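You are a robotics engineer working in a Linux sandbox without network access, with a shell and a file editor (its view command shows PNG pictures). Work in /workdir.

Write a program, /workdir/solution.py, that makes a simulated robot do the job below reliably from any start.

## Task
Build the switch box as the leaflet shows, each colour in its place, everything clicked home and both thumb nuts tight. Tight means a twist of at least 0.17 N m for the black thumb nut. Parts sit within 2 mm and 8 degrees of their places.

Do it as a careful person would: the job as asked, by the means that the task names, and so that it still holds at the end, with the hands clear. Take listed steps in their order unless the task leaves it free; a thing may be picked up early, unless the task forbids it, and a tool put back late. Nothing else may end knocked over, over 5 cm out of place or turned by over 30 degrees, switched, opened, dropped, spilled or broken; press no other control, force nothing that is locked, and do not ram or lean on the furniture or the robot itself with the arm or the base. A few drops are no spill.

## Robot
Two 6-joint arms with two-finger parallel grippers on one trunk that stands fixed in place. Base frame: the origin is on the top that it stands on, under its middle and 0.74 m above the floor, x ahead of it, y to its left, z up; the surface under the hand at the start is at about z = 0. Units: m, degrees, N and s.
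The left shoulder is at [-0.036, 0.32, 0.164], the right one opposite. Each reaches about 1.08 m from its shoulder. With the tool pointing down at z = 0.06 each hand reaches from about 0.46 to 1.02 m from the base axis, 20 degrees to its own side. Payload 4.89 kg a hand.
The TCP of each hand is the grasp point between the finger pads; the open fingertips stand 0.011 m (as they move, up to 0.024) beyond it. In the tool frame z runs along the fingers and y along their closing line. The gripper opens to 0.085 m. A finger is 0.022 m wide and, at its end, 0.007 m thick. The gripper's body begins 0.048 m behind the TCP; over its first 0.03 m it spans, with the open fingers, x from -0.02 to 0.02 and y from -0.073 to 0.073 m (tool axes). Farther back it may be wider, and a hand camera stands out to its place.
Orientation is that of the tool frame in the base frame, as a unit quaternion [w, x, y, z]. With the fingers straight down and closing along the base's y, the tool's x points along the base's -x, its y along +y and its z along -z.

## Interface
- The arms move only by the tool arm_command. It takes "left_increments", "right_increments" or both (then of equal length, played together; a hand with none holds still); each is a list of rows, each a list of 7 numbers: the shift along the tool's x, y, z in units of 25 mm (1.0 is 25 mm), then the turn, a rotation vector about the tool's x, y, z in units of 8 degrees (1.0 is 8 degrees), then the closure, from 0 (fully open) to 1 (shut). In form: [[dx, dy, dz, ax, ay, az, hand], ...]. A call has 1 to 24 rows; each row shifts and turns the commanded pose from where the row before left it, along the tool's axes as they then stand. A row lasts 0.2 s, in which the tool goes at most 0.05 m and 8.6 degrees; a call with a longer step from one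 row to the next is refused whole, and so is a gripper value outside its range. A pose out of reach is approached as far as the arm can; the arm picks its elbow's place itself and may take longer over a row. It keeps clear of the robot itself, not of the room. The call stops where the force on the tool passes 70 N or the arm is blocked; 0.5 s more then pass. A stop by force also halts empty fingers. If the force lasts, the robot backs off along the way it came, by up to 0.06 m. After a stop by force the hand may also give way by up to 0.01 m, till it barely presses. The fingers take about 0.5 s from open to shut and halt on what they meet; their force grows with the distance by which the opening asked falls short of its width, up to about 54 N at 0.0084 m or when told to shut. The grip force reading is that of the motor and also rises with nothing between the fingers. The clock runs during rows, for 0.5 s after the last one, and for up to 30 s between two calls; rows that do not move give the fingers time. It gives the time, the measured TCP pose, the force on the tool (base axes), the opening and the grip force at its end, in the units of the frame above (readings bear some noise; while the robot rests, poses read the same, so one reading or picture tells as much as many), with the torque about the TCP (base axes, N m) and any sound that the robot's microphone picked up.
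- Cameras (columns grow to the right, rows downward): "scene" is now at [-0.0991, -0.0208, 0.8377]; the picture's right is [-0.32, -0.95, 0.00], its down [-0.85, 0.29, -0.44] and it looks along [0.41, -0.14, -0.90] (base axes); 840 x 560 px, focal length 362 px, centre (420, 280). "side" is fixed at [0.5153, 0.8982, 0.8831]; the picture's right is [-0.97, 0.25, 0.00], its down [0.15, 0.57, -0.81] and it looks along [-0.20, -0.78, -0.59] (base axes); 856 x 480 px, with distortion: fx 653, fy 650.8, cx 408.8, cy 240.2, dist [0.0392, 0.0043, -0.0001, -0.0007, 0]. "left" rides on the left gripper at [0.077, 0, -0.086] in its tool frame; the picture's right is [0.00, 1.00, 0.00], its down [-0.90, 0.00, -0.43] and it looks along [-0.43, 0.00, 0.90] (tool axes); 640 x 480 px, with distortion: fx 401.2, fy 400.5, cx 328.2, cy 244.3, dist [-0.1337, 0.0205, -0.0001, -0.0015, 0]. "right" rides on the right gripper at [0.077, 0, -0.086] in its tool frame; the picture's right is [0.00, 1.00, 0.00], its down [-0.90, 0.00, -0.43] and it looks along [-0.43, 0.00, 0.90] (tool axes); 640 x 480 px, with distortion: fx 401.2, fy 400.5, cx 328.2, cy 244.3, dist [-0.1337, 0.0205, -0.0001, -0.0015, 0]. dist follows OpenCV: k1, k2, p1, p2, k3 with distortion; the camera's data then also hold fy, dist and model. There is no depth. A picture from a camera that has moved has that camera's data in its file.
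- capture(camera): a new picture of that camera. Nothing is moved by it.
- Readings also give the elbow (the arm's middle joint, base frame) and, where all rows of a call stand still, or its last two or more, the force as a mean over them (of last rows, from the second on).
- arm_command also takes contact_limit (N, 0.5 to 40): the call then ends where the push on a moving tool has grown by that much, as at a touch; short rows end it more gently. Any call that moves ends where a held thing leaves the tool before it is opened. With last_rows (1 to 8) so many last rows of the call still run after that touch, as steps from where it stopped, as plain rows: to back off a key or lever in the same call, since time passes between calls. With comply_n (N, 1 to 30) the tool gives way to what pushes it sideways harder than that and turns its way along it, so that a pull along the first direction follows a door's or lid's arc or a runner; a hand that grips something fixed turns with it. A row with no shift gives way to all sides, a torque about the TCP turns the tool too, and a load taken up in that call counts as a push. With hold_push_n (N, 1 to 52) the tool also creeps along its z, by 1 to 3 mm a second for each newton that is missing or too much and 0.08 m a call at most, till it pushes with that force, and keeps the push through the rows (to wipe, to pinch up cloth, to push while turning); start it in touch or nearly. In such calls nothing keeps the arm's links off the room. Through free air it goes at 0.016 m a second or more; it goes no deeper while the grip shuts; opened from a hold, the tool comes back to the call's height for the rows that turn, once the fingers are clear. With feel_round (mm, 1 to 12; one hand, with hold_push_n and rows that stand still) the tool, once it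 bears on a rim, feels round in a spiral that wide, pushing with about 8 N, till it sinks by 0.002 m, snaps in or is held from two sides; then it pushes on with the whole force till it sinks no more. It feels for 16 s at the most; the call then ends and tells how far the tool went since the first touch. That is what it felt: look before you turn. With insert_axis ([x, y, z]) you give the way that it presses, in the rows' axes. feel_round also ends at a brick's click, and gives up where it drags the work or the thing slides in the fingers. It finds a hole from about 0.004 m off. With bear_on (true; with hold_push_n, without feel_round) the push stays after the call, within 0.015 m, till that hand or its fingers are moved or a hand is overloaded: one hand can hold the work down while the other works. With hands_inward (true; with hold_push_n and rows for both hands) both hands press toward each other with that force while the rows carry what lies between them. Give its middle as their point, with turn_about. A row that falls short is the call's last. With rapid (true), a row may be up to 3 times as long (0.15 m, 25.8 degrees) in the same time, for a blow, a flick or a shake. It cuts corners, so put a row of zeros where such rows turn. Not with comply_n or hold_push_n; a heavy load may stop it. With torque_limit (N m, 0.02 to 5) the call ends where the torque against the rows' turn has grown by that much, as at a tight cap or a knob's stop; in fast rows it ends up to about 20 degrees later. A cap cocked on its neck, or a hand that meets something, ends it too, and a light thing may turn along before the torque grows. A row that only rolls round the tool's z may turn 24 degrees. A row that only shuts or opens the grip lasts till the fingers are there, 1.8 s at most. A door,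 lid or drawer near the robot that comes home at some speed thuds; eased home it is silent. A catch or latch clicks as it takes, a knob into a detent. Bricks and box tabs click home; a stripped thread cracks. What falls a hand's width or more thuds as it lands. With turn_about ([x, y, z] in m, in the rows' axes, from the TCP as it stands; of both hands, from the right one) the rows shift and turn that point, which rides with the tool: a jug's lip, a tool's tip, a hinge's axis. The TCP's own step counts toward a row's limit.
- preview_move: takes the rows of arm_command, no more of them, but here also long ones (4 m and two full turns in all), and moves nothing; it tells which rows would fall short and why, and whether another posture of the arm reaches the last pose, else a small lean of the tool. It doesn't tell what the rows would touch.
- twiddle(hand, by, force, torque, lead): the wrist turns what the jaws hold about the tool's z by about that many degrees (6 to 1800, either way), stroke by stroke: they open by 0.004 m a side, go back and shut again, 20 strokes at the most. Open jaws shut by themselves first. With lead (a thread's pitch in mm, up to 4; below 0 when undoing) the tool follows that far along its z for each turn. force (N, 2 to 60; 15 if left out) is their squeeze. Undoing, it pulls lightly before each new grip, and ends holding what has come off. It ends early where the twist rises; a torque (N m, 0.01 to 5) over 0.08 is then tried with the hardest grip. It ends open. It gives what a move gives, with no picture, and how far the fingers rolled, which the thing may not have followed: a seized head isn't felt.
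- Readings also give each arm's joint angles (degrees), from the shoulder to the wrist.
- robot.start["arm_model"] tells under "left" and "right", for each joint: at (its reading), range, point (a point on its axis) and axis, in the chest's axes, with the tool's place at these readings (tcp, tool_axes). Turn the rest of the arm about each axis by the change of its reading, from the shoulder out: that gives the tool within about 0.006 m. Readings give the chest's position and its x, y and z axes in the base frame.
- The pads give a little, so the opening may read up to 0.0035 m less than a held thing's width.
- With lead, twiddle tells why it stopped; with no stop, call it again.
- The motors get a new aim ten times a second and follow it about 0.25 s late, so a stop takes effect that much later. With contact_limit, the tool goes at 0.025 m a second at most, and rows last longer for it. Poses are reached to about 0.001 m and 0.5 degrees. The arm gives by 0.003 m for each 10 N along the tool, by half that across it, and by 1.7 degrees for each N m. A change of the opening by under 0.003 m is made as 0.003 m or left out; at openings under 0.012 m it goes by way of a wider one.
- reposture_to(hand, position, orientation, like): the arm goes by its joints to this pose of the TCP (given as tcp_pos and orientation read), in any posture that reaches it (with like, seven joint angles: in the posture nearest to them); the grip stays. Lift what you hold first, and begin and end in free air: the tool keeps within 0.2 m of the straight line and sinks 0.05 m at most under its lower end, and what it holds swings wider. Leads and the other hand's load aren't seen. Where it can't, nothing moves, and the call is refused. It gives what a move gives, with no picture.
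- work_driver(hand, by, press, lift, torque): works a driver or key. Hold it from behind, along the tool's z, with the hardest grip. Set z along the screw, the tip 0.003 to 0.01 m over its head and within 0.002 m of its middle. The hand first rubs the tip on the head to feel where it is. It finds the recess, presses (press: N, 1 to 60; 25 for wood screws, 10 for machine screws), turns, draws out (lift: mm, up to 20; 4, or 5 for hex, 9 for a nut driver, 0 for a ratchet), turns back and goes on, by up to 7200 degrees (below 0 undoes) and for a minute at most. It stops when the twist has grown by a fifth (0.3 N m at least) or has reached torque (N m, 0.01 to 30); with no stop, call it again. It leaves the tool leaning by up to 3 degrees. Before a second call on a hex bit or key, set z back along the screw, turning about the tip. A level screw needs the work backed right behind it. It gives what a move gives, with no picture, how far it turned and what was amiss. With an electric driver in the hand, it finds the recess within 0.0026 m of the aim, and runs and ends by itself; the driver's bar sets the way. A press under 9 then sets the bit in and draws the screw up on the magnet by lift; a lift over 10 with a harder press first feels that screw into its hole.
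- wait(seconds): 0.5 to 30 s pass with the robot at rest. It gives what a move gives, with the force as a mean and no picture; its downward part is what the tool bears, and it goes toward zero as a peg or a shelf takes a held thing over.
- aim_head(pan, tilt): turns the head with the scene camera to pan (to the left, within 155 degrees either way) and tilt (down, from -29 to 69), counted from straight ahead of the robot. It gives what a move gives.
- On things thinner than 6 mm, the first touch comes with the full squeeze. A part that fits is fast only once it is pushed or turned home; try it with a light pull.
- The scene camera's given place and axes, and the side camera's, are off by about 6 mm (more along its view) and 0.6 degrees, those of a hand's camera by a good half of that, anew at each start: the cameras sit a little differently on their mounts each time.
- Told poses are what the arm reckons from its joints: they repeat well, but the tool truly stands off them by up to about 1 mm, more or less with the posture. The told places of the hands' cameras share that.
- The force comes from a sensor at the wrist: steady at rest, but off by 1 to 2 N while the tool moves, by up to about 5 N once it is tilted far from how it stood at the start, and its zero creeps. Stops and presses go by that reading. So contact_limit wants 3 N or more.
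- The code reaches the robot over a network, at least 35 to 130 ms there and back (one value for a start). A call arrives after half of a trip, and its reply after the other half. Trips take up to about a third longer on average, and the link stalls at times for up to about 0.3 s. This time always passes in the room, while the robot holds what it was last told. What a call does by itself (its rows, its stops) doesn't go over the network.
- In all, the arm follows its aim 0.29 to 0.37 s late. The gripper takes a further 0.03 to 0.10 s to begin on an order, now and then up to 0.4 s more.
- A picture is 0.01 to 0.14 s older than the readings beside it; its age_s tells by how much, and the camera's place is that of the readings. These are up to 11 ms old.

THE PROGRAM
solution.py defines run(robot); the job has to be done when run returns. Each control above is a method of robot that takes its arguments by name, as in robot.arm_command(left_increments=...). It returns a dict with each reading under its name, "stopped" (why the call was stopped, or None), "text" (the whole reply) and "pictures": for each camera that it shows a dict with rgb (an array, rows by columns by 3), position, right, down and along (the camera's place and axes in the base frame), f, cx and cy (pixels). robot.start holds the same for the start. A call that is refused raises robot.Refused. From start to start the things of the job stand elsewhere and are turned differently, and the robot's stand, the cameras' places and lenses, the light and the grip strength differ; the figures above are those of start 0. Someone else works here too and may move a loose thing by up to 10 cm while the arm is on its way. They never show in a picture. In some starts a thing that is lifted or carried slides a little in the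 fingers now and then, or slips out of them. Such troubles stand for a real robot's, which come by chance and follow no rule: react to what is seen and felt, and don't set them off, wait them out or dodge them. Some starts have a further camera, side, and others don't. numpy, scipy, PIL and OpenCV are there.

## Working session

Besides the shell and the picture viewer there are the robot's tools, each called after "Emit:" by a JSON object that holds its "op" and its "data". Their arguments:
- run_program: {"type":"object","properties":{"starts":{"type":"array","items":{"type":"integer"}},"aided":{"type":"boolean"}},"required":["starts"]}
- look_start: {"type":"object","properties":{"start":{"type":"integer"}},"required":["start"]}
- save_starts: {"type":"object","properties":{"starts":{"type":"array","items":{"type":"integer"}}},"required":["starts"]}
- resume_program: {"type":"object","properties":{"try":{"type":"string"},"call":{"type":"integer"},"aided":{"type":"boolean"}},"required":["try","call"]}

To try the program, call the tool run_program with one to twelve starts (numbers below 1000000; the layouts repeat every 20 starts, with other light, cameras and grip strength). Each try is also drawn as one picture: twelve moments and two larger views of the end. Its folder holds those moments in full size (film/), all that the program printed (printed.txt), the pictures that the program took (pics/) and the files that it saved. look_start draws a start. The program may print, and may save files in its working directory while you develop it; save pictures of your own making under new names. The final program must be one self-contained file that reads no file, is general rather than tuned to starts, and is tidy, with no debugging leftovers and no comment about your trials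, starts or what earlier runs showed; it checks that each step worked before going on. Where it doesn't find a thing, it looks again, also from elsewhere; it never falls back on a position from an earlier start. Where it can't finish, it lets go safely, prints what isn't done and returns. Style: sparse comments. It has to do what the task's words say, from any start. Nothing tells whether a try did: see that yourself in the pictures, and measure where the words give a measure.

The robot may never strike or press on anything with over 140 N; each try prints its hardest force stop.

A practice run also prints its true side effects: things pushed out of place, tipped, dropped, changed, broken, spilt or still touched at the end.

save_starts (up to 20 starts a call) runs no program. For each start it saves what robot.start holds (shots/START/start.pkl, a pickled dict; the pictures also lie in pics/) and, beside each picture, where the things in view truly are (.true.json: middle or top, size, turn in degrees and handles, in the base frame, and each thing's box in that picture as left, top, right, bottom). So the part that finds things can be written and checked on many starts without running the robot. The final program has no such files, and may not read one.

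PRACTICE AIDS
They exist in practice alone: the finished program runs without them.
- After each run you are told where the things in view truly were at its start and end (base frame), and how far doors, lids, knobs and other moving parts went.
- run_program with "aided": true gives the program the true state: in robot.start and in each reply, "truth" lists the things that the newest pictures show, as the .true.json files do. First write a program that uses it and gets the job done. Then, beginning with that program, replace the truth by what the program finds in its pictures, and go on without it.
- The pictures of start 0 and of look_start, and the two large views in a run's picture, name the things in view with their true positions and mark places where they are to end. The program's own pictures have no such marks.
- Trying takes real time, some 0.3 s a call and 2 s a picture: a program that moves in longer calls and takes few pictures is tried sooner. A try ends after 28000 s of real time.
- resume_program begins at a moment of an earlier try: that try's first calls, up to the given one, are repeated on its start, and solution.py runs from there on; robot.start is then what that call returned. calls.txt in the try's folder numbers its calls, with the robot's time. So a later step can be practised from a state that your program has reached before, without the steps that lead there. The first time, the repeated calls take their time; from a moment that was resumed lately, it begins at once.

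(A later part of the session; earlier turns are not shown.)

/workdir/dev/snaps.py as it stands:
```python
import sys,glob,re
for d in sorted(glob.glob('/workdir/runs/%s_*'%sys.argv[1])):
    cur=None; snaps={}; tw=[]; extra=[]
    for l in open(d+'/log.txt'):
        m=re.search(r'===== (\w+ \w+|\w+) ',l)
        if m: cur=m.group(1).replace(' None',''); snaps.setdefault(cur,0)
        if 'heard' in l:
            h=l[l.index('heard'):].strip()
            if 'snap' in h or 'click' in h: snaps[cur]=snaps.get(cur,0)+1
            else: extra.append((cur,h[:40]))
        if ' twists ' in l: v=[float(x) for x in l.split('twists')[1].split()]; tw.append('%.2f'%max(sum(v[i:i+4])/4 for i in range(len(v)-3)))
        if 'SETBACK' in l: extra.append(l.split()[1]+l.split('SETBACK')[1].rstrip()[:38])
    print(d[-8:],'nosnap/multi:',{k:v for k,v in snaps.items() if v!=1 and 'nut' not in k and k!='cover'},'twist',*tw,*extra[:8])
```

```bash
cd /workdir && python3 dev/snaps.py 043 2>&1 | tail -80
```

```text
start112 nosnap/multi: {} twist 0.32 0.29
start113 nosnap/multi: {} twist 0.36 0.33 #416 first nut it is not home
start115 nosnap/multi: {} twist 0.31 0.34
start116 nosnap/multi: {} twist 0.32 0.29
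start118 nosnap/multi: {} twist 0.31 0.29 #138 yellow fuse it slipped out of the fin #310 cover it slipped out of the fingers
start121 nosnap/multi: {} twist 0.32 0.35
start125 nosnap/multi: {} twist 0.30 0.33 #623 blue rocker the grip missed
start129 nosnap/multi: {} twist 0.30 0.32 #194 brown fuse it slipped out of the fing #615 green rocker it sits badly in the han
start130 nosnap/multi: {} twist 0.27 0.32 #256 relay it sits badly in the hand #488 relay it sits badly in the hand #807 second nut it sits badly in the hand #1086 blue rocker it slipped out of the fin
start134 nosnap/multi: {} twist 0.32 0.31 #217 yellow fuse it is not home
start137 nosnap/multi: {} twist 0.34 0.28
start139 nosnap/multi: {} twist 0.33 0.32 #192 brown fuse it sits badly in the hand
```

```bash
cd /workdir && cat src/i_job.py
```

```text
# ---------------------------------------------------------------- the job

# Offsets for trying an opening: along the box, across it, and a turn as the shift at the thing's end (mm).
PECKS = 0.45 * np.array([(0, 0, 0), (0, 0, 0), (1, 0, 0), (-1, 0, 0), (0, 1, 0), (0, -1, 0), (0, 0, 1.6), (0, 0, -1.6), (1, 1, 0), (-1, -1, 0),
                         (1, -1, 0), (-1, 1, 0), (2.1, 0, 0), (-2.1, 0, 0), (0, 2.1, 0), (0, -2.1, 0)])
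# For pressing each kind home: the opening of the fingers and the height of the face that they bear on (mm).
PRESSES = {'fuse': (0, 12.2), 'relay': (0, 24.7), 'meter': (21, 3.5), 'rocker': (16.4, 2), 'lamp': (0, 11.5)}
TIGHT = 0.17
HELD = (2.5, 0.5, 2.5, 2.5, 6, 2)


class Assembler(Planner):
    """The steps of the leaflet."""

    def holder(self, thing):
        return next((hand for hand in self.hands if hand.load is thing), None)

    def in_opening(self, thing):
        off = (thing.T - self.home(thing))[:3, 3] / MM
        return thing is not self.cover and norm(off[:2]) < 3 and off[2] < FITS[thing.kind].entry + 1 and thing.T[2, 2] > 0.95

    def gauge(self, hand, views, parents=None, slack=0.4, spread=HELD):
        """Measure how the load sits in the hand; the parents give the tool's pose for each view."""
        thing = hand.load
        parents = parents or [hand.pose] * len(views)
        sights = [(view, thing.shape, parent, view.screens + self.clutter()) for view, parent in zip(views, parents)]
        results = [fit(sights, thing.grip, np.multiply(spread, k), wide, np.array(slack)) for k, wide in ((0.4, 0), (1, 14), (2, 30))]
        merit, grip = max(((share * resemblance(sights, T) ** 0.5 * bias, T) for (T, share), bias in zip(results, (1, 0.97, 0.85))), key=lambda f: f[0])
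        if merit > 0.15:
            thing.grip = squared(thing, grip, Y)
        return merit

    def inspect(self, hand, view):
        """Gauge the load in the hand's own picture, which also shows the way round of a meter."""
        self.gauge(hand, [view])
        if hand.load.kind == 'meter' and reads_backward([view], hand.pose @ hand.load.grip):
            hand.load.grip = hand.load.grip @ frame(turn(Z, 180))

    def pick_up(self, thing):
        """Look closely, look again from just above, and lift the thing, unless it stands in its opening."""
        if thing.T is None:
            self.search(thing)
        view, earlier = None, []
        for _ in range(14):
            if self.in_opening(thing):
                return None
            pick = self.any_pick(thing)
            way = (pick.hand, thing.T @ inv(pick.grip)) if pick else next(self.pushes(thing), None)
            if way is None and view is None:
                view = self.sight(self.hands[int(thing.centre[1] < 0)], thing) or self.search(thing)
                continue
            if way is None:
                self.unbar()
                raise Trouble('no way to grip it')
            hand, T = way[:2]
            if view is None or view.hand is not hand:
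                view = self.sight(hand, thing, [backed(T, 0.045), T], earlier) or self.search(thing)
                continue
            if pick is None:
                self.slide(thing, *way)
                earlier = []
            else:
                self.travel(hand, backed(T, 0.045), pick.opening, [T], 1)
                earlier = [hand.picture()]
                if self.confirm(thing, view, earlier[0]) and (pick := self.adjusted(thing, pick)):
                    return self.grasp(thing, pick)
            view = None
        raise Trouble('it could not be sighted')

    def slide(self, thing, hand, T, shift):
        """Push a thing along from behind; for a flat one the fingertips feel for the floor first."""
        self.travel(hand, backed(T, 0.045), 0.0, [T, moved(T, shift)], 1)
        hand.settle(backed(T, 0.006), step=0.005, contact_limit=5)
        if hand.settle(moved(T, -0.003 * Z * (thing.kind == 'fuse')), step=0.001, contact_limit=3):
            hand.rise(0.0018)
        if hand.aim[2, 3] < T[2, 3] + 0.006:
            start = hand.aim
            hand.line(moved(start, shift + 0.01 * unit(shift)), 0.004, contact_limit=12)
            thing.T = moved(thing.T, (hand.aim - start)[:3, 3] * [1, 1, 0] - 0.01 * unit(shift))
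            hand.line(moved(hand.aim, 0.003 * (Z - unit(shift))))
        hand.line(backed(hand.aim, 0.04))
        thing.pushed += 1

    def confirm(self, thing, first, last):
        """Check that a thing has stayed where it was, and fit it to both pictures."""
        clutter = self.clutter(thing, self.tray)
        if thing is not self.cover:
            self.discount(last)
        merit, T = refine([last], thing.shape, thing.T, FIXED if thing is self.cover else LEVEL, clutter)
        if merit < 0.2 or norm(apply(T, thing.shape.middle) - thing.centre) > 0.004:
            return False
        steady = refine([first, last], thing.shape, thing.T, (1.5, 1.5, 1, 1, 1, 3), clutter, 0.5)
        loose = refine([first, last], thing.shape, thing.T, LOOSE, clutter, 0.5)
        if merit < 0.45 and thing is not self.cover:
            low, high = thing.centre[:2] - 0.03, thing.centre[:2] + 0.03
            rival, T = self.spot_parts([thing], [first, last], low, high, 0.001, aloft=True).get(thing, (0, None))
            if rival > 1.25 * max(steady[0], loose[0]):
                thing.T = T
                return False
        lowest = thing.lowest
        thing.T = loose[1] if loose[0] > 1.1 * steady[0] else steady[1]
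        if thing.kind == 'meter' and reads_backward([first, last], thing.T):
            thing.T = thing.T @ frame(turn(Z, 180))
            return False
        sunk = thing.lowest - lowest
        thing.surface(last.eye)
        return abs(sunk) < 0.006

    def adjusted(self, thing, pick):
        """The same pick after a small change of the thing's pose, drawn back as far as the floor asks."""
        if thing.round:
            thing.T = squared(thing, thing.T, (pick.hand.pose @ pick.grip)[:3, 1])
        solid = self.obstacles(thing) + TABLE
        for back in (0, 0.0003, 0.0006, 0.001, 0.0015):
            T = backed(thing.T @ inv(pick.grip), back)
            if (gripper(pick.width) + gripper(pick.opening)).room(T, solid)[0] > 0.0001:
                return pick._replace(grip=inv(T) @ thing.T)
        return None

    def grasp(self, thing, pick):
        """Grip and lift; the fingers feel for the floor beside a fuse that lies flat."""
        hand, T = pick.hand, thing.T @ inv(pick.grip)
        hand.settle(backed(T, 0.03))
        hand.line(backed(T, 0.006), 0.005, contact_limit=5)
        if thing.kind == 'fuse' and abs(thing.T[2, 0]) > 0.9:
            hand.settle(backed(T, 0.003), step=0.002, contact_limit=4)
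            hand.settle(moved(T, -0.0045 * Z), step=0.001, contact_limit=3)
            lower = gripper(hand.width).at(hand.pose).corners()[..., 2].min() - thing.lowest
            thing.T = moved(thing.T, np.clip(lower, -0.002, 0.002) * Z)
        else:
            hand.settle(T, step=0.002, contact_limit=4)
        off = (hand.pose - T)[:3, 3]
        arrived = max(norm(off[:2]), off[2]) < 0.003
        if arrived and abs(hand.grip(0) - pick.width + 0.001) < 0.003:
            hand.take(thing, thing.T)
            thing.grip = centred(thing, thing.grip)
            self.lift(hand)
            return hand
        if not arrived or thing.credit(thing.T) < 1:
            hand.barred.append(T)
        hand.grip(pick.opening)
        hand.settle(backed(hand.pose, 0.05))
        thing.misses.append(thing.T)
        raise Trouble('the grip missed')

    def lift(self, hand):
        """Raise the load; one that sticks in the foam is drawn out with a straight, growing pull."""
        hand.zero, leaning = hand.force, slant(hand.pose[:3, 2], -Z) > 37
        if hand.line(backed(hand.aim, 0.012) if leaning else moved(hand.aim, 0.012 * Z), 0.004, contact_limit=8):
            for _ in range(5):
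                hand.push(np.r_[-0.8 * (hand.force - hand.zero)[:2], -12])
                if hand.force[2] - hand.zero[2] > -4:
                    break
        hand.line(backed(hand.aim, 0.045))

    def hand_over(self, giver, thing):
        """Pass the thing to the other hand in the grip that it is set in with; tells whether that can be done."""
        taker, width = giver.other, FITS[thing.kind].width * MM
        found = self.meeting(giver, thing, thing.grip, giver.width, 0.0)
        if not found:
            return False
        T, final = found
        self.travel(giver, T)
        self.travel(taker, backed(T @ thing.grip @ inv(final), 0.05), width + 0.012, rest=1, together=True)
        self.gauge(giver, [giver.picture(), taker.picture()], slack=[0.5, 2.5])
        seen = giver.pose @ thing.grip
        T = seen @ inv(final)
        if thing.round:
            T = squared(thing, seen, (taker.pose @ final)[:3, 1]) @ inv(final)
        back = np.clip(0.001 - room_between(thing, thing.grip[None], giver.width, inv(T) @ seen)[0], 0, 1)
        if back > 0.0025 or angle(T[:3, :3], taker.pose[:3, :3]) > 25:
            return False
        T = backed(T, back)
        taker.settle(backed(T, 0.02))
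        taker.settle(T, step=0.003, contact_limit=4)
        if norm(taker.pose[:3, 3] - T[:3, 3]) > 0.0025 or abs(taker.grip(0) - width + 0.001) > 0.003:
            taker.grip(width + 0.012)
            taker.line(backed(taker.aim, 0.05))
            raise Trouble('the other hand missed it')
        taker.take(thing, seen)
        thing.grip = centred(thing, thing.grip)
        giver.grip(giver.width + 0.012)
        taker.line(backed(taker.aim, 0.06), 0.02)
        return True

    def put_down(self, hand):
        thing = hand.load
        places = list(itertools.islice(self.resting_places(hand, thing), 8))
        if not places:
            raise Trouble('no room to put it down')
        T = next((T for T in places if self.handy_at(thing, T @ thing.grip)), places[0])
        self.travel(hand, moved(T, 0.045 * Z), then=[T])
        hand.line(moved(T, 0.01 * Z))
        hand.line(moved(T, -0.001 * Z), 0.002, contact_limit=3)
        self.let_go(hand, 0.012, 0.05)

    def let_go(self, hand, wider, back):
        hand.leave()
        hand.grip(min(hand.width + wider, 0.085))
        hand.line(backed(hand.aim, back))

    def fetch(self, thing):
        """Get the thing into a hand that can set it in; returns that hand, or None if it stands in its opening."""
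        for _ in range(6):
            hand = self.holder(thing) or self.pick_up(thing)
            if hand is None:
                return None
            self.inspect(hand, hand.picture())
            if self.suits(hand, thing):
                return hand
            if abs(hand.width - hand.span) > 0.0035 or not self.hand_over(hand, thing):
                self.put_down(hand)
        raise Trouble('no grip for setting it in')

    def seat_or_trouble(self, hand, thing):
        T = self.seat_pose(hand, thing, thing.grip) if self.suits(hand, thing) else None
        if T is None:
            raise Trouble('it sits badly in the hand')
        return T

    def side_view(self, hand, thing, T, eye):
        """The other hand's picture of the held thing over its seat, across the line of sight from the eye."""
        points = np.r_[apply(hand.pose @ thing.grip, thing.shape.boxes.corners().reshape(-1, 3)), self.home(thing)[:3, 3] + 0.01 * RING]
        ways = unit(unit(self.random.normal(size=(2500, 3)) * [1, 1, 0]) + self.random.uniform(0.3, 1.2, (2500, 1)) * Z)
        costs = 2 * abs(slant(ways, unit(eye - points.mean(0))) - 85) + 120 * ways[:, 2]
        for distance in np.array([0.19, 0.24, 0.3]) + 0.7 * thing.shape.radius:
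            if view := self.look(hand.other, points, distance, ways, costs, 0.085, beside=[hand.aim, T, moved(T, 0.06 * Z)]):
                return view
        return None

    def first_view(self, hand, thing, T):
        """A picture of the held thing and the box; the cover blocks its own hand's sight."""
        return (thing is self.cover and self.side_view(hand, thing, T, hand.eye)) or hand.picture()

    def sight_in(self, hand, thing, T):
        """Measure the held thing against the box from two sides; returns the tool pose that brings it home."""
        first = self.first_view(hand, thing, T) if thing is self.cover else None
        second = self.side_view(hand, thing, T, first.eye if first else hand.eye)
        views = [view for view in (first or hand.picture(), second) if view]
        bases = [self.register(view) for view in views]
        if bases[0][1] < 0.4:
            self.track(views[0])
            raise Trouble('the box is not clear to see')
        views, bases = zip(*[(view, base) for view, (base, share) in zip(views, bases) if share > 0.4])
        self.set_base(bases[0])
        spread = HELD if views[0].hand is hand else (3, 3, 3, 1, 2, 1)
        self.gauge(hand, views, [base @ inv(bases[0]) @ hand.pose for base in bases], 0.2, spread)
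        return self.seat_or_trouble(hand, thing)

    def left_to_go(self, hand, T):
        return (hand.pose[2, 3] - T[2, 3]) / MM

    def enter(self, hand, thing, T):
        """Lower the thing past the rim of its opening, trying close by if it stands on it; tells whether it went in."""
        rim, home = FITS[thing.kind].entry, self.home(thing)
        for dx, dy, spin in PECKS * MM:
            hand.settle(home @ flat(dx, dy, np.degrees(spin / thing.shape.radius), (rim + 1.5) * MM) @ inv(home) @ T)
            hand.zero = hand.force
            hand.rise(-5.5 * MM, 0.001, contact_limit=3.5)
            if self.left_to_go(hand, T) < rim - 2.2 or thing.kind in ('fuse', 'relay') and self.yields(hand):
                return True
            self.ease(hand)
            hand.rise(0.003)
        return False

    def yields(self, hand):
        """Whether the held thing sinks under a moderate push, as it does into spring contacts but not on a rim."""
        hand.push(6 * Z)
        height = hand.pose[2, 3]
        hand.push(10 * Z)
        return height - hand.pose[2, 3] > 0.0005

    def bear_down(self, hand, most, lowest, sways=0):
        """Push straight down until something snaps or the tool is that low, swaying once the push is hard; returns the last push and height."""
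        sides = list(4 * RING[np.arange(sways) * 5 % 12])
        for _ in range(18 + sways):
            force, way = hand.force - hand.zero, hand.pose[2, 3] - lowest
            if self.snapped or way < 0.0002 or force[2] > most - 2 and not sides:
                break
            if force[2] < 4:
                hand.rise(-min(0.004, way + 0.0002), 0.002)
            elif force[2] > 42 and sides:
                hand.push(np.r_[0.8 * (sides.pop() - force)[:2], min(3, most - force[2])])
            else:
                hand.push(np.r_[-0.7 * force[:2], min(10, most - force[2])])
        reached = hand.force[2] - hand.zero[2], hand.pose[2, 3]
        self.ease(hand)
        return reached

    def shuffle_down(self, hand, T):
        """Bed the cover; where it hangs on a stud, it is slid to and fro till it drops. Tells whether it is down."""
        for way in (X, Y, X, None):
            left = (self.bear_down(hand, 18, T[2, 3] - 0.003)[1] - T[2, 3]) / MM
            if left < 0.7 or way is None:
                return left < 1.2 + 0.3 * self.setbacks
            hand.push(5 * Z)
            hand.follow([moved(hand.aim, 0.003 * np.sin(a) * self.chassis.T[:3, :3] @ way) for a in np.linspace(0, 4 * np.pi, 24)])

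    def ease(self, hand):
        hand.line(hand.pose)

    def insert(self, hand, thing):
        """Bring the held thing into its opening, push it as far as the fingers can go with it, and let go."""
        way, self.snapped = FITS[thing.kind], False
        T = self.seat_or_trouble(hand, thing)
        high = moved(T, (STUD * MM + 0.012 - apply(self.home(thing), thing.shape.points)[:, 2].min()) * Z)
        self.travel(hand, high, then=[T], rest=1)
        self.track(view := self.first_view(hand, thing, T))
        self.inspect(hand, view if view.hand is hand else hand.picture())
        T = self.seat_or_trouble(hand, thing)
        if angle(T[:3, :3], hand.pose[:3, :3]) > 10 or norm((T - high)[:2, 3]) > 0.003:
            self.travel(hand, moved(T, (high - T)[2, 3] * Z), then=[T])
        for _ in range(2):
            hand.line(moved(T, (way.entry + (21 if thing is self.cover else 9)) * MM * Z), 0.005, 1, contact_limit=6)
            T = self.sight_in(hand, thing, T)
            for up in (7, 4):
                hand.settle(moved(T, (way.entry + up) * MM * Z), step=0.01, contact_limit=5)
            if self.enter(hand, thing, T):
                break
        else:
            hand.rise(0.05)
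            raise Trouble('it does not go in')
        if thing.kind == 'nut':
            hand.rise((way.stop - 1 - self.left_to_go(hand, T)) * MM, 0.002, contact_limit=6)
        elif thing is not self.cover:
            self.bear_down(hand, 32, T[2, 3] + (way.stop or -1.5) * MM)
        elif not self.shuffle_down(hand, T):
            hand.rise(0.09)
            raise Trouble('it does not go down')
        hand.leave()
        hand.grip(hand.width + (0.0045 if thing.kind == 'fuse' else 0.008))

    def come_over(self, thing):
        """Bring an empty hand above a thing that stands in its opening; returns that hand."""
        for hand, grip in itertools.product(self.hands[::-1 if self.setbacks % 2 else 1], final_grips(thing)):
            if (T := self.seat_pose(hand, thing, grip)) is not None:
                self.travel(hand, moved(T, 0.045 * Z), FITS[thing.kind].width * MM + 0.01, [T], 1)
                self.track(hand.picture())
                thing.T = moved(self.home(thing), FITS[thing.kind].entry * MM * Z)
                return hand
        raise Trouble('out of reach')

    def press(self, hand, thing):
        """Press a thing that stands in its opening with the fingertips; tells whether it is home."""
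        opening, top = PRESSES[thing.kind]
        home, room = self.home(thing), self.obstacles(thing)
        above = max(thing.T[2, 3] - home[2, 3], 0.002) + 0.004
        poses = [frame(turn(Z, roll) @ axes(hand.pose[:3, 1], -Z), home[:3, 3] + (top * MM + tip(opening * MM)) * Z) for roll in (0, 90, -90)]
        T = next((T for T in poses[1:] if thing.kind == 'fuse' and self.reachable(hand, T, gripper(0), room)), poses[0])
        hand.rise(T[2, 3] + above - hand.pose[2, 3], 0.01, contact_limit=6 if hand.pose[2, 3] > T[2, 3] + above else 40)
        hand.grip(opening * MM)
        if T is not poses[0]:
            self.make_room(hand, hand.linkage.inverse(np.array(between(hand.aim, T)), 0), hand.body())
            hand.line(moved(T, (above + 0.002) * Z), rest=1)
        hand.settle(moved(T, above * Z))
        hand.zero = hand.force
        force, height = self.bear_down(hand, 60, T[2, 3] - 0.003, 8)
        left = (height - T[2, 3]) / MM
        thing.entered = self.snapped or force > 20 and left < FITS[thing.kind].entry - 1
        return self.snapped or thing.entered and self.setbacks > 1 and left < 0.8

    def over_stud(self, hand, nut):
        """Set the open fingers round the nut, upright and in line with its stud; returns its height above the cover (mm)."""
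        view = hand.picture()
        T, share = self.register(view)
        if share > 0.4:
            self.set_base(T)
        home = self.home(nut)
        hand.settle(frame(axes(hand.pose[:3, 1], -Z), home[:3, 3] + (0.0065 + tip(FITS['nut'].width * MM)) * Z), step=0.01, contact_limit=6)
        fits = [fit([(view, NUT, np.eye(4), view.screens)], moved(home, up * MM * Z), (0.15, 0.15, 2, 0.2, 0.2, 0.1), 6) for up in (0.5, 2.5, 4.5)]
        return (max(fits, key=lambda f: f[1])[0] - home)[2, 3] / MM

    def twiddle(self, hand, nut, by):
        """Turn the nut stroke by stroke; tells whether it met resistance."""
        stopped = self.call('twiddle', hand=hand.name, by=by, force=15, lead=np.copysign(0.8, by), torque=0.08)
        hand.aim, hand.opening = hand.pose, hand.width
        if hand.width < 0.02:
            nut.entered = False
            raise Trouble('it is not on its stud')
        return stopped

    def tighten(self, hand):
        """One stroke in small steps, with the full grip and a push that keeps the box still; returns the twist reached."""
        start, hand.zero, zero = hand.aim, hand.force, hand.read('moment')[2]
        hand.grip(0)
        twists, reached = [0.0] * 4, 0.0
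        for step in range(16):
            if step % 2 == 0:
                hand.push(np.clip(0.9 * (10 * Z - hand.force + hand.zero), -3, 9))
            hand.line(hand.aim @ frame(turn(Z, 3)))
            twists.append(hand.read('moment')[2] - zero)
            reached = max(reached, np.mean(twists[-4:]))
            if reached > 1.9 * TIGHT:
                break
        self.ease(hand)
        hand.grip(hand.width + 0.01)
        hand.line(start)
        return reached

    def screw_down(self, hand, nut):
        """Run the nut down its stud and tighten it; one that stops short of the cover is backed off and started again."""
        self.make_room(hand, hand.linkage.inverse(hand.pose @ np.array([frame(turn(Z, a)) for a in range(-90, 120, 30)])), hand.body())
        for _ in range(7):
            self.over_stud(hand, nut)
            if not self.twiddle(hand, nut, 900):
                continue
            if self.over_stud(hand, nut) > 2 + self.setbacks / 2:
                self.twiddle(hand, nut, -360)
            elif self.tighten(hand) > 1.5 * TIGHT:
                return True
        nut.entered = self.setbacks % 2 == 0
        return False

    def set_in(self, thing):
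        if thing.placed:
            return
        if not thing.entered and (hand := self.fetch(thing)):
            self.insert(hand, thing)
        else:
            hand = self.come_over(thing)
        thing.entered = True
        home = self.screw_down(hand, thing) if thing.kind == 'nut' else thing is self.cover or self.snapped or self.press(hand, thing)
        if home:
            thing.placed, thing.T, self.snapped = True, self.home(thing), False
        hand.settle(moved(hand.pose, 0.055 * Z), rest=1)
        if not home:
            raise Trouble('it is not home')

    def recover(self, thing):
        """Get clear after a setback and make sure where things are."""
        for hand in self.hands:
            self.draw_back(hand)
        hand = self.holder(thing)
        if hand and self.setbacks % 2 == 0:
            self.put_down(hand)
        if self.setbacks % 4 == 0:
            self.take_stock(thorough=True)
        elif not hand and thing.T is not None and not thing.entered:
            drop = thing.lowest - floor([t for t in self.stands() if t is not thing], thing.centre)
            thing.T = moved(thing.T, -max(drop, 0) * Z * (not self.in_opening(thing)))
            self.search(thing)

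    def persist(self, name, step, recover):
        """Try a step until it works; tells whether it did."""
        for self.setbacks in range(14):
            if self.setbacks % 7 == 0:
                self.unbar()
            try:
                if self.setbacks:
                    recover()
                step()
                return True
            except (Trouble, ValueError, IndexError) as trouble:
                print(f'{name}: {trouble}')
        return False

    def begin(self):
        for hand in self.hands:
            x, _, z = hand.aim[:3, 3]
            hand.rise(max(0.33 - z, 0))
            hand.line(moved(hand.aim, min(0.52 - x, 0) * X))
        self.take_stock()

    def finish(self):
        for hand in self.hands:
            if hand.load:
                self.put_down(hand)
        self.park()

    def build(self):
        steps = [*self.parts[:5], self.cover, *self.parts[5:]]
        if self.chassis.T is not None or self.persist('survey', self.begin, self.park):
            for thing in steps:
                if not self.persist(thing.name, lambda: self.set_in(thing), lambda: self.recover(thing)):
                    break
        self.persist('clearing away', self.finish, self.park)
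        left = [thing.name for thing in steps if not thing.placed]
        print('Not done: ' + ', '.join(left) if left else 'The switch box is built.')


def run(robot):
    Assembler(robot).build()
```

```bash
cd /workdir && cat src/e_find.py; cat dev/log.sh; grep -n "green rocker" runs/043_start137/log.txt | head -20
```

```text
# ---------------------------------------------------------------- finding things

# Each material is a path through (red against green, yellow against blue, log brightness) from plain to glaring.
TINTS = {
    'mat': [(-0.52, -0.06, -0.55), (-0.46, -0.05, 0.1)],
    'dark': [(-0.35, -0.06, -1.3), (0, 0, -1.4), (0, 0, -0.15)],
    'black': [(-0.1, 0, -2.2), (0, 0, -1.1)],
    'hole': [(-0.45, -0.05, -0.5), (-0.35, -0.05, -1.4), (0, 0, -1.6), (0, 0, -0.6)],
    'steel': [(-0.1, 0, 0.0), (0, 0, 0.9)],
    'grey': [(-0.15, -0.02, -0.4), (0, 0, 0.1), (0, 0, 0.6)],
    'stud': [(-0.3, -0.03, -0.5), (0, 0, 0), (0, 0, 0.8)],
    'wine': [(-0.45, 0.03, -1.5), (0.1, 0.25, -1.2), (0.4, 0.18, -0.9), (0.2, 0.1, -0.3), (0.06, 0.03, 0.5)],
    'brass': [(0.1, 0.4, -0.6), (0.27, 0.53, 0), (0.2, 0.72, 0.2), (0.08, 0.25, 0.7)],
    'brown': [(0.3, 0.5, -0.7), (0.45, 0.6, -0.1), (0.15, 0.2, 0.45)],
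    'red': [(0.8, 0.45, -0.8), (1.3, 0.7, -0.2), (0.35, 0.2, 0.35)],
    'yellow': [(0.05, 0.85, -0.5), (0.2, 1.08, 0.25), (0.08, 0.35, 0.65)],
    'blue': [(-0.45, -0.75, -0.8), (-0.35, -0.97, -0.1), (-0.08, -0.28, 0.45)],
    'green': [(-0.8, 0.15, -0.8), (-0.92, 0.24, -0.3), (-0.3, 0.1, 0.3)],
}


def likeness(colours, material):
    """From 0 to 1, how well colours pass for a material."""
    r, g, b = np.moveaxis(colours, -1, 0)
    level = (r + g + b) / 3 + 0.1
    scale = np.array([0.1, 0.06 if material in ('mat', 'green') else 0.09, 0.25], np.float32)
    tint = np.stack([(r - g) / level, ((r + g) / 2 - b) / level, np.log(np.maximum(level, 0.05))], -1) / scale
    path = np.array(TINTS[material], np.float32) / scale
    gaps = []
    for a, c in zip(path, path[1:]):
        off = tint - a
        off -= np.clip(off @ (c - a) / dot(c - a, c - a), 0, 1)[..., None] * (c - a)
        gaps.append(np.einsum('...i,...i', off, off))
    return np.exp(-0.5 * np.min(gaps, 0))


def resemblance(sights, T):
    """How well the colours under a shape's faces suit their materials, from 0 to 1."""
    scores = {}
    for view, shape, parent, screens in sights:
        eye = apply(inv(parent @ T), view.eye)
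        across = axes(X + 0.37 * Y, shape.middle - eye)[:, :2]
        points = shape.middle + (np.mgrid[-1:1:36j, -1:1:36j].reshape(2, -1).T * shape.radius) @ across.T
        faces = shape.cast(eye, points - eye)
        points, faces = points[faces >= 0], faces[faces >= 0]
        rays = points - eye
        depth = (shape.offsets[faces] - shape.normals[faces] @ eye) / dot(shape.normals[faces], rays)
        points = apply(parent @ T, eye + depth[:, None] * rays)
        shown = view.shows(points, screens)
        for material in set(shape.materials[faces[shown]]):
            pixels = view.project(points[shown & (shape.materials[faces] == material)])
            scores.setdefault(material, []).extend(likeness(view.sample(view.colour, pixels[None])[0], material))
    weights = [len(values) ** 0.5 for values in scores.values()]
    return float(np.exp(np.average([np.log(np.mean(v) + 0.02) for v in scores.values()], weights=weights))) if scores else 0.0


def edge_field(image, faint):
    """Two channels that give the direction of edges and are near 1 in size wherever one is clear."""
    image = cv2.GaussianBlur(image, (0, 0), 0.6).reshape(*image.shape[:2], -1)
    gx, gy = np.gradient(image, axis=(0, 1))
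    size = (gx * gx + gy * gy).sum(-1) + faint ** 2
    return [(gx * gx - gy * gy).sum(-1) / size, (2 * gx * gy).sum(-1) / size]


class Chart:
    """A patch of the bench from straight above, put together from the steepest views."""

    def __init__(self, views, low, high, pitch, height):
        self.low, self.pitch = np.array(low, float), pitch
        self.size = [fft.next_fast_len(int(n), True) for n in (np.array(high) - low) / pitch]
        grid = self.low + pitch * np.moveaxis(np.indices(self.size), 0, -1)
        self.points = np.dstack([grid, height(grid) if callable(height) else np.full(self.size, height)])
        total, weight, trust, self.clear = 0, 1e-12, np.zeros(self.size), np.zeros(self.size, np.float32)
        for view in views:
            shown = view.shows(self.points[::3, ::3]).astype(np.float32)
            shown = cv2.resize(cv2.erode(shown, np.ones((3, 3))), None, fx=3, fy=3)[:self.size[0], :self.size[1]]
            if shown.any():
                pixels = view.project(self.points)
                colour = view.sample(view.colour, pixels)
                w = shown ** 4 * (unit(view.eye - self.points)[..., 2] ** 60 + 1e-7)
                total, weight = total + w[..., None] * colour, weight + w
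                trust += w * (1 if view.trust is None else cv2.erode(view.sample(view.trust, pixels), np.ones((3, 3))))
                self.clear = np.maximum(self.clear, shown * likeness(colour, 'mat'))
        self.colour = (total / weight[..., None] if np.ndim(weight) else np.zeros((*self.size, 3))).astype(np.float32)
        self.seen = np.broadcast_to(weight > 1e-9, self.size)
        self.edges = [fft.rfft2(np.float32(e * self.seen * trust / weight)) for e in edge_field(self.colour, 0.025 + 0.04 * self.colour.mean(-1))]
        self.spectrum = functools.cache(lambda material: fft.rfft2(likeness(self.colour, material) * self.seen))

    def correlate(self, spectra, layers):
        return fft.irfft2(sum(s * fft.rfft2(np.float32(layer), self.size).conj() for s, layer in zip(spectra, layers)), self.size)

    def match(self, shape, stance, yaws, count, where=True):
        """The best places for a shape in this stance: score, x, y and turn about the vertical."""
        n = int(shape.radius / self.pitch) + 3
        grid = np.moveaxis(np.mgrid[-3 * n - 1:3 * n + 2, -3 * n - 1:3 * n + 2], 0, -1).reshape(-1, 2) * self.pitch / 3
        faces = shape.cast(shape.middle + np.c_[grid, np.ones(len(grid))] @ stance, np.tile(-stance[2], (len(grid), 1)))
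        names = shape.materials[faces].reshape(6 * n + 3, -1)
        materials = [m for m in sorted(set(names.flat)) if m]
        weights = np.array([(names == m).sum() for m in materials]) ** 0.4
        best, turns = np.full(self.size, -99, np.float32), np.zeros(self.size)
        for yaw in yaws:
            spin = cv2.getRotationMatrix2D((3 * n + 1, 3 * n + 1), float(yaw), 1)
            masks = [cv2.resize(cv2.warpAffine(np.float32(names == m), spin, names.shape), (2 * n + 1,) * 2, interpolation=cv2.INTER_AREA)
                     for m in materials]
            field = edge_field(np.dstack(masks), 0.2)
            score = np.log(np.maximum(self.correlate(self.edges, field) / np.hypot(*field).sum(), 0.02))
            for m, mask, weight in zip(materials, masks, weights / weights.sum()):
                score += 1.5 * weight * np.log(abs(self.correlate([self.spectrum(m)], [mask / mask.sum()])) + 0.05)
            score = np.roll(score, (n, n), (0, 1))
            turns[score > best] = yaw
            best = np.maximum(best, score)
        peaks = np.argwhere((best == ndimage.maximum_filter(best, max(3, n // 2))) & self.seen & where)
        peaks = peaks[np.argsort(-best[tuple(peaks.T)])[:count]]
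        return [(np.exp(best[i, j]), *self.points[i, j, :2], turns[i, j]) for i, j in peaks]


class Thing:
    """Something to find: its shape, the ways it may lie, and where it is."""

    def __init__(self, name, shape, stances=(), seat=(0, 0, 0)):
        self.name, self.kind, self.shape, self.stances = name, name.split()[-1], shape, stances
        self.seat = frame(p=np.array(seat) * MM)
        self.round = self.kind in ('nut', 'lamp')
        self.T = self.grip = None
        self.entered = self.placed = False
        self.misses, self.pushed = [], 0

    @property
    def centre(self):
        return apply(self.T, self.shape.middle)

    @property
    def lowest(self):
        return apply(self.T, self.shape.points)[:, 2].min()

    def surface(self, eye):
        """Bring a pose that reaches under the bench top up along the line of sight."""
        ray = eye - self.centre
        self.T = moved(self.T, max(-self.lowest, 0) * ray / ray[2])

    def credit(self, T):
        """Less than 1 for a pose at which the fingers have already failed to find the thing."""
        return 0.75 ** min(sum(norm((T - miss)[:3, 3]) < 0.002 and slant(T[:3, 2], miss[:3, 2]) < 10 for miss in self.misses), 2)

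    def resting(self, R, x, y, floor):
        T = frame(R, np.array([x, y, 0]) - R @ self.shape.middle)
        return moved(T, (floor - apply(T, self.shape.points)[:, 2].min()) * Z)


LEVEL, LOOSE, FIXED = (2.5, 2.5, 0.5, 1, 1, 8), (2.5, 2.5, 3, 7, 7, 8), (6, 6, 1, 0.2, 0.2, 3)


def best_views(views, shape, T, count, clutter):
    """The views that show most of a thing, and most steeply."""
    corners = apply(T, shape.boxes.corners().reshape(-1, 3))
    rated = []
    for view in views:
        way = view.eye - corners.mean(0)
        rated.append(view.shows(corners).mean() ** 3 * unit(way)[2] ** 2 / norm(way))
    return [(views[k], shape, np.eye(4), views[k].screens + clutter) for k in np.argsort(rated)[::-1][:count] if rated[k] > 0.15 * max(rated)]


def refine(views, shape, T, spread, clutter=Boxes(), slack=0.8):
    """Fit a rough pose; returns its merit and the pose."""
    sights = best_views(views, shape, T, 3, clutter)
    if not sights:
        return 0.0, T
    wide = int(2 + 0.4 * spread[0] * 2.2 / norm(sights[0][0].eye - T[:3, 3]))
    T, share = fit(sights, T, spread, wide, slack, (2.5, 1.5, 1, 1))
    return share * resemblance(sights, T), T


def find_large(shape, views, height, yaws, low=(0, -0.7), high=(0.7, 0.7), z=0.0, pattern=None, riders=Boxes(), known=None):
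    """Merit and pose of a thing that stands level; its pattern lies at that height and its riders hide some of it."""
    chart, pattern = Chart(views, low, high, 0.004, height + z), pattern or shape
    poses = [flat(x, y, yaw + half, z) @ frame(p=along * X - pattern.middle * [1, 1, 0]) for _, x, y, yaw in chart.match(pattern, np.eye(3), yaws, 3)
             for half in ((0, 180) if len(yaws) > 30 else (0,)) for along in ((0, -PITCH, PITCH) if shape is COVER else (0,))]
    return max((refine(views, shape, T, FIXED, riders.at(T)) for T in [known, *poses] if T is not None), key=lambda f: f[0], default=(0.0, None))


def over(stand, points, margin=0.0):
    local = (np.asarray(points)[..., :2] - stand.T[:2, 3]) @ stand.T[:2, :2]
    return (abs(local) < stand.shape.size[:2] / 2 + margin).all(-1)


def top(stand):
    return stand.T[2, 3] + {'tray': FOAM, 'chassis': PLATE, 'cover': DECK}[stand.kind] * MM


def floor(stands, points, margin=0.0):
    return np.max([over(stand, points, margin) * top(stand) for stand in stands] + [np.zeros(np.shape(points)[:-1])], 0)


def guesses(thing, stands, R, x, y):
    """The ways a part may rest at this spot, each with how far it may be off."""
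    spot = np.array([x, y, 0])
    low = float(floor(stands, spot, -0.003))
    for height in {low, float(floor(stands, spot, 0.003))}:
        yield thing.resting(R, x, y, height), LEVEL
    for stand in stands:
        if over(stand, spot, -0.003):
            if stand.kind == 'chassis':
                yield from ((thing.resting(R, x, y, z * MM), LOOSE) for z in (PLATE + 1, SOCKET))
                yield from ((thing.resting(turn(stand.T[:3, :3] @ way, 27) @ R, x, y, PLATE * MM), LOOSE) for way in (X, -X, Y, -Y))
            elif R[2, 2] > 0.9 and thing.kind in ('fuse', 'rocker', 'relay'):
                yield thing.resting(R, x, y, top(stand) - 0.0065), (2.5, 2.5, 2, 3, 3, 8)
        elif over(stand, spot, thing.shape.radius) and top(stand) < low + 0.02:
            local = apply(inv(stand.T), spot) * [1, 1, 0]
            half = stand.shape.size * [0.5, 0.5, 0] - [0.003, 0.003, 0]
            away = stand.T[:3, :3] @ (local - np.clip(local, -half, half))
            yield from ((thing.resting(turn(cross(Z, away), lean) @ R, x, y, low), LOOSE) for lean in (15, 30))


def candidates(thing, views, chart, stands, where, count, least=0.0):
    """Fitted poses of a part with their merits: at the best spots of all and at the best one for each stance."""
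    spots = [(score * weight, weight, turn(Z, yaw) @ stance, x, y, rank) for stance, yaws, weight in thing.stances if weight >= least
             for rank, (score, x, y, yaw) in enumerate(chart.match(thing.shape, stance, yaws, count, where))]
    spots = [spot[:5] for k, spot in enumerate(sorted(spots, key=lambda spot: -spot[0])) if k < count or spot[5] == 0]
    found = []
    for yaw, some in ((0, None), (12, 2), (-12, 2)):
        for score, weight, R, x, y in spots[:some]:
            for T, spread in guesses(thing, stands, turn(Z, yaw) @ R, x, y) if score > 0.3 * spots[0][0] else ():
                merit, T = refine(views, thing.shape, T, spread)
                found.append((merit * weight * (0.93 if spread is LOOSE else 1), T))
        if any(merit > 0.5 for merit, _ in found):
            break
    return found


def reads_backward(views, T):
    """Whether the meter's face, as far as these pictures show it, has its 88.8 V the other way round."""
    text = np.zeros((64, 160), np.float32)
    for x, y in itertools.product((27, 59, 107), (21, 42)):
        cv2.ellipse(text, (x, y), (11, 10), 0, 0, 360, 1.0, 5)
    cv2.polylines(text, [np.array([(135, 39), (144, 59), (153, 39)])], False, 3.0, 4)
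    grid = apply(T, np.dstack([*np.meshgrid(np.linspace(-22, 22, 176), np.linspace(10, -10, 80)), np.full((80, 176), 3.5)]) * MM)

    def strokes(image):
        return cv2.morphologyEx(cv2.GaussianBlur(image, (0, 0), 2), cv2.MORPH_TOPHAT, np.ones((17, 17)))

    def match(face):
        return cv2.matchTemplate(strokes(face), strokes(text)[4:-2, 8:-4], cv2.TM_CCOEFF_NORMED).max()

    faces = [view.sample(view.colour, view.project(grid)).sum(-1) for view in views
             if slant(unit(view.eye - T[:3, 3]), T[:3, 2]) < 65 and view.shows(grid[8:-8:9, 8:-8:9]).mean() > 0.9]
    return sum(match(face) - match(cv2.flip(face, -1)) for face in faces) < -0.1


def make_parts():
    """The small parts in the leaflet's order, with the ways they may lie and their seats."""
    full, half = range(0, 360, 15), range(0, 180, 15)
    up, down, deck = np.eye(3), turn(X, 180), PLATE + DECK
    flanks = [(turn(X, 88), full, 0.8), (turn(X, -88), full, 0.8)]
    fuses = [Thing(f'{c} fuse', fuse(c), [(turn(Y, -87), full, 1), (up, half, 0.9), (down, half, 0.85), flanks[0]], (x, 0, SOCKET))
             for c, x in FUSE_X.items()]
    relay = Thing('relay', RELAY, [(turn(X, 90), full, 1), (turn(X, -90), full, 0.97), (turn(Y, 90), full, 0.8),
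                                   (turn(Y, -90), full, 0.8), (down, full, 0.8), (up, half, 0.7)], (-52, 0, SOCKET))
    nuts = [Thing(f'{k} nut', NUT, [(up, [0], 1), (down, [0], 0.97), (turn(X, 90), full, 0.8)], (x, 0, deck))
            for k, x in (('first', -97), ('second', 97))]
    meter = Thing('meter', METER, [(up, range(0, 180, 10), 1), (down, half, 0.7), (turn(Y, 86), full, 0.7), *flanks], (-52, 0, deck))
    lying = [(turn(Y, -84), full, 1), (turn(Y, 84), full, 0.97), (up, full, 0.9), (turn(X, 169), full, 0.7), *flanks]
    rockers = [Thing(f'{c} rocker', rocker(c), lying, (x, -9, deck)) for c, x in PANEL_X.items()]
    lamps = [Thing(f'{c} lamp', lamp(c), [(turn(Y, -84), full, 1), (up, [0], 0.8)], (x, 17, deck)) for c, x in PANEL_X.items()]
    return [*fuses, relay, *nuts, meter, *rockers, *lamps]
#!/bin/bash
# log.sh run lo hi [grep] : compact log
R=$(ls -d /workdir/runs/$1* | tail -1); F=$R/log.txt; [ -f $F ] || F=$R/printed.txt
awk -v a=$2 -v b=$3 '{n=substr($2,2)+0} (n>=a && n<=b) || $2 !~ /^#/' $F | grep -E "${4:-.}" | sed -E 's/ cpu [0-9]\.[0-9]//; s/^ *[0-9.]+ #/#/; s/\[ +/[/g; s/ +\]/]/g' | tr -s ' ' | cut -c1-${5:-170}
261:1119.6 #541 ===== green rocker None
264:1170.1 #575  search green rocker -> None cpu 15.3
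265:1170.1 #575  any_pick green rocker -> pick right w12.3 o23.3 tilt0 p[ 4.7  0.  30.9] cpu 0.2
267:1185.4 #577  any_pick green rocker -> pick right w20.9 o31.9 tilt0 p[ 0.   0.  20.4] cpu 0.0
269:1188.3 #579  any_pick green rocker -> pick right w20.9 o31.9 tilt0 p[ 0.   0.  20.4] cpu 0.0
271:1190.5 #581  any_pick green rocker -> pick right w20.9 o31.9 tilt5 p[ 0.   0.  20.4] cpu 0.0
274:1206.4 #592 pick_up green rocker -> right cpu 17.8
282:1230.1 #604 enter right green rocker -> True cpu 0.0
286:1243.7 #617 press right green rocker -> True cpu 0.0
```

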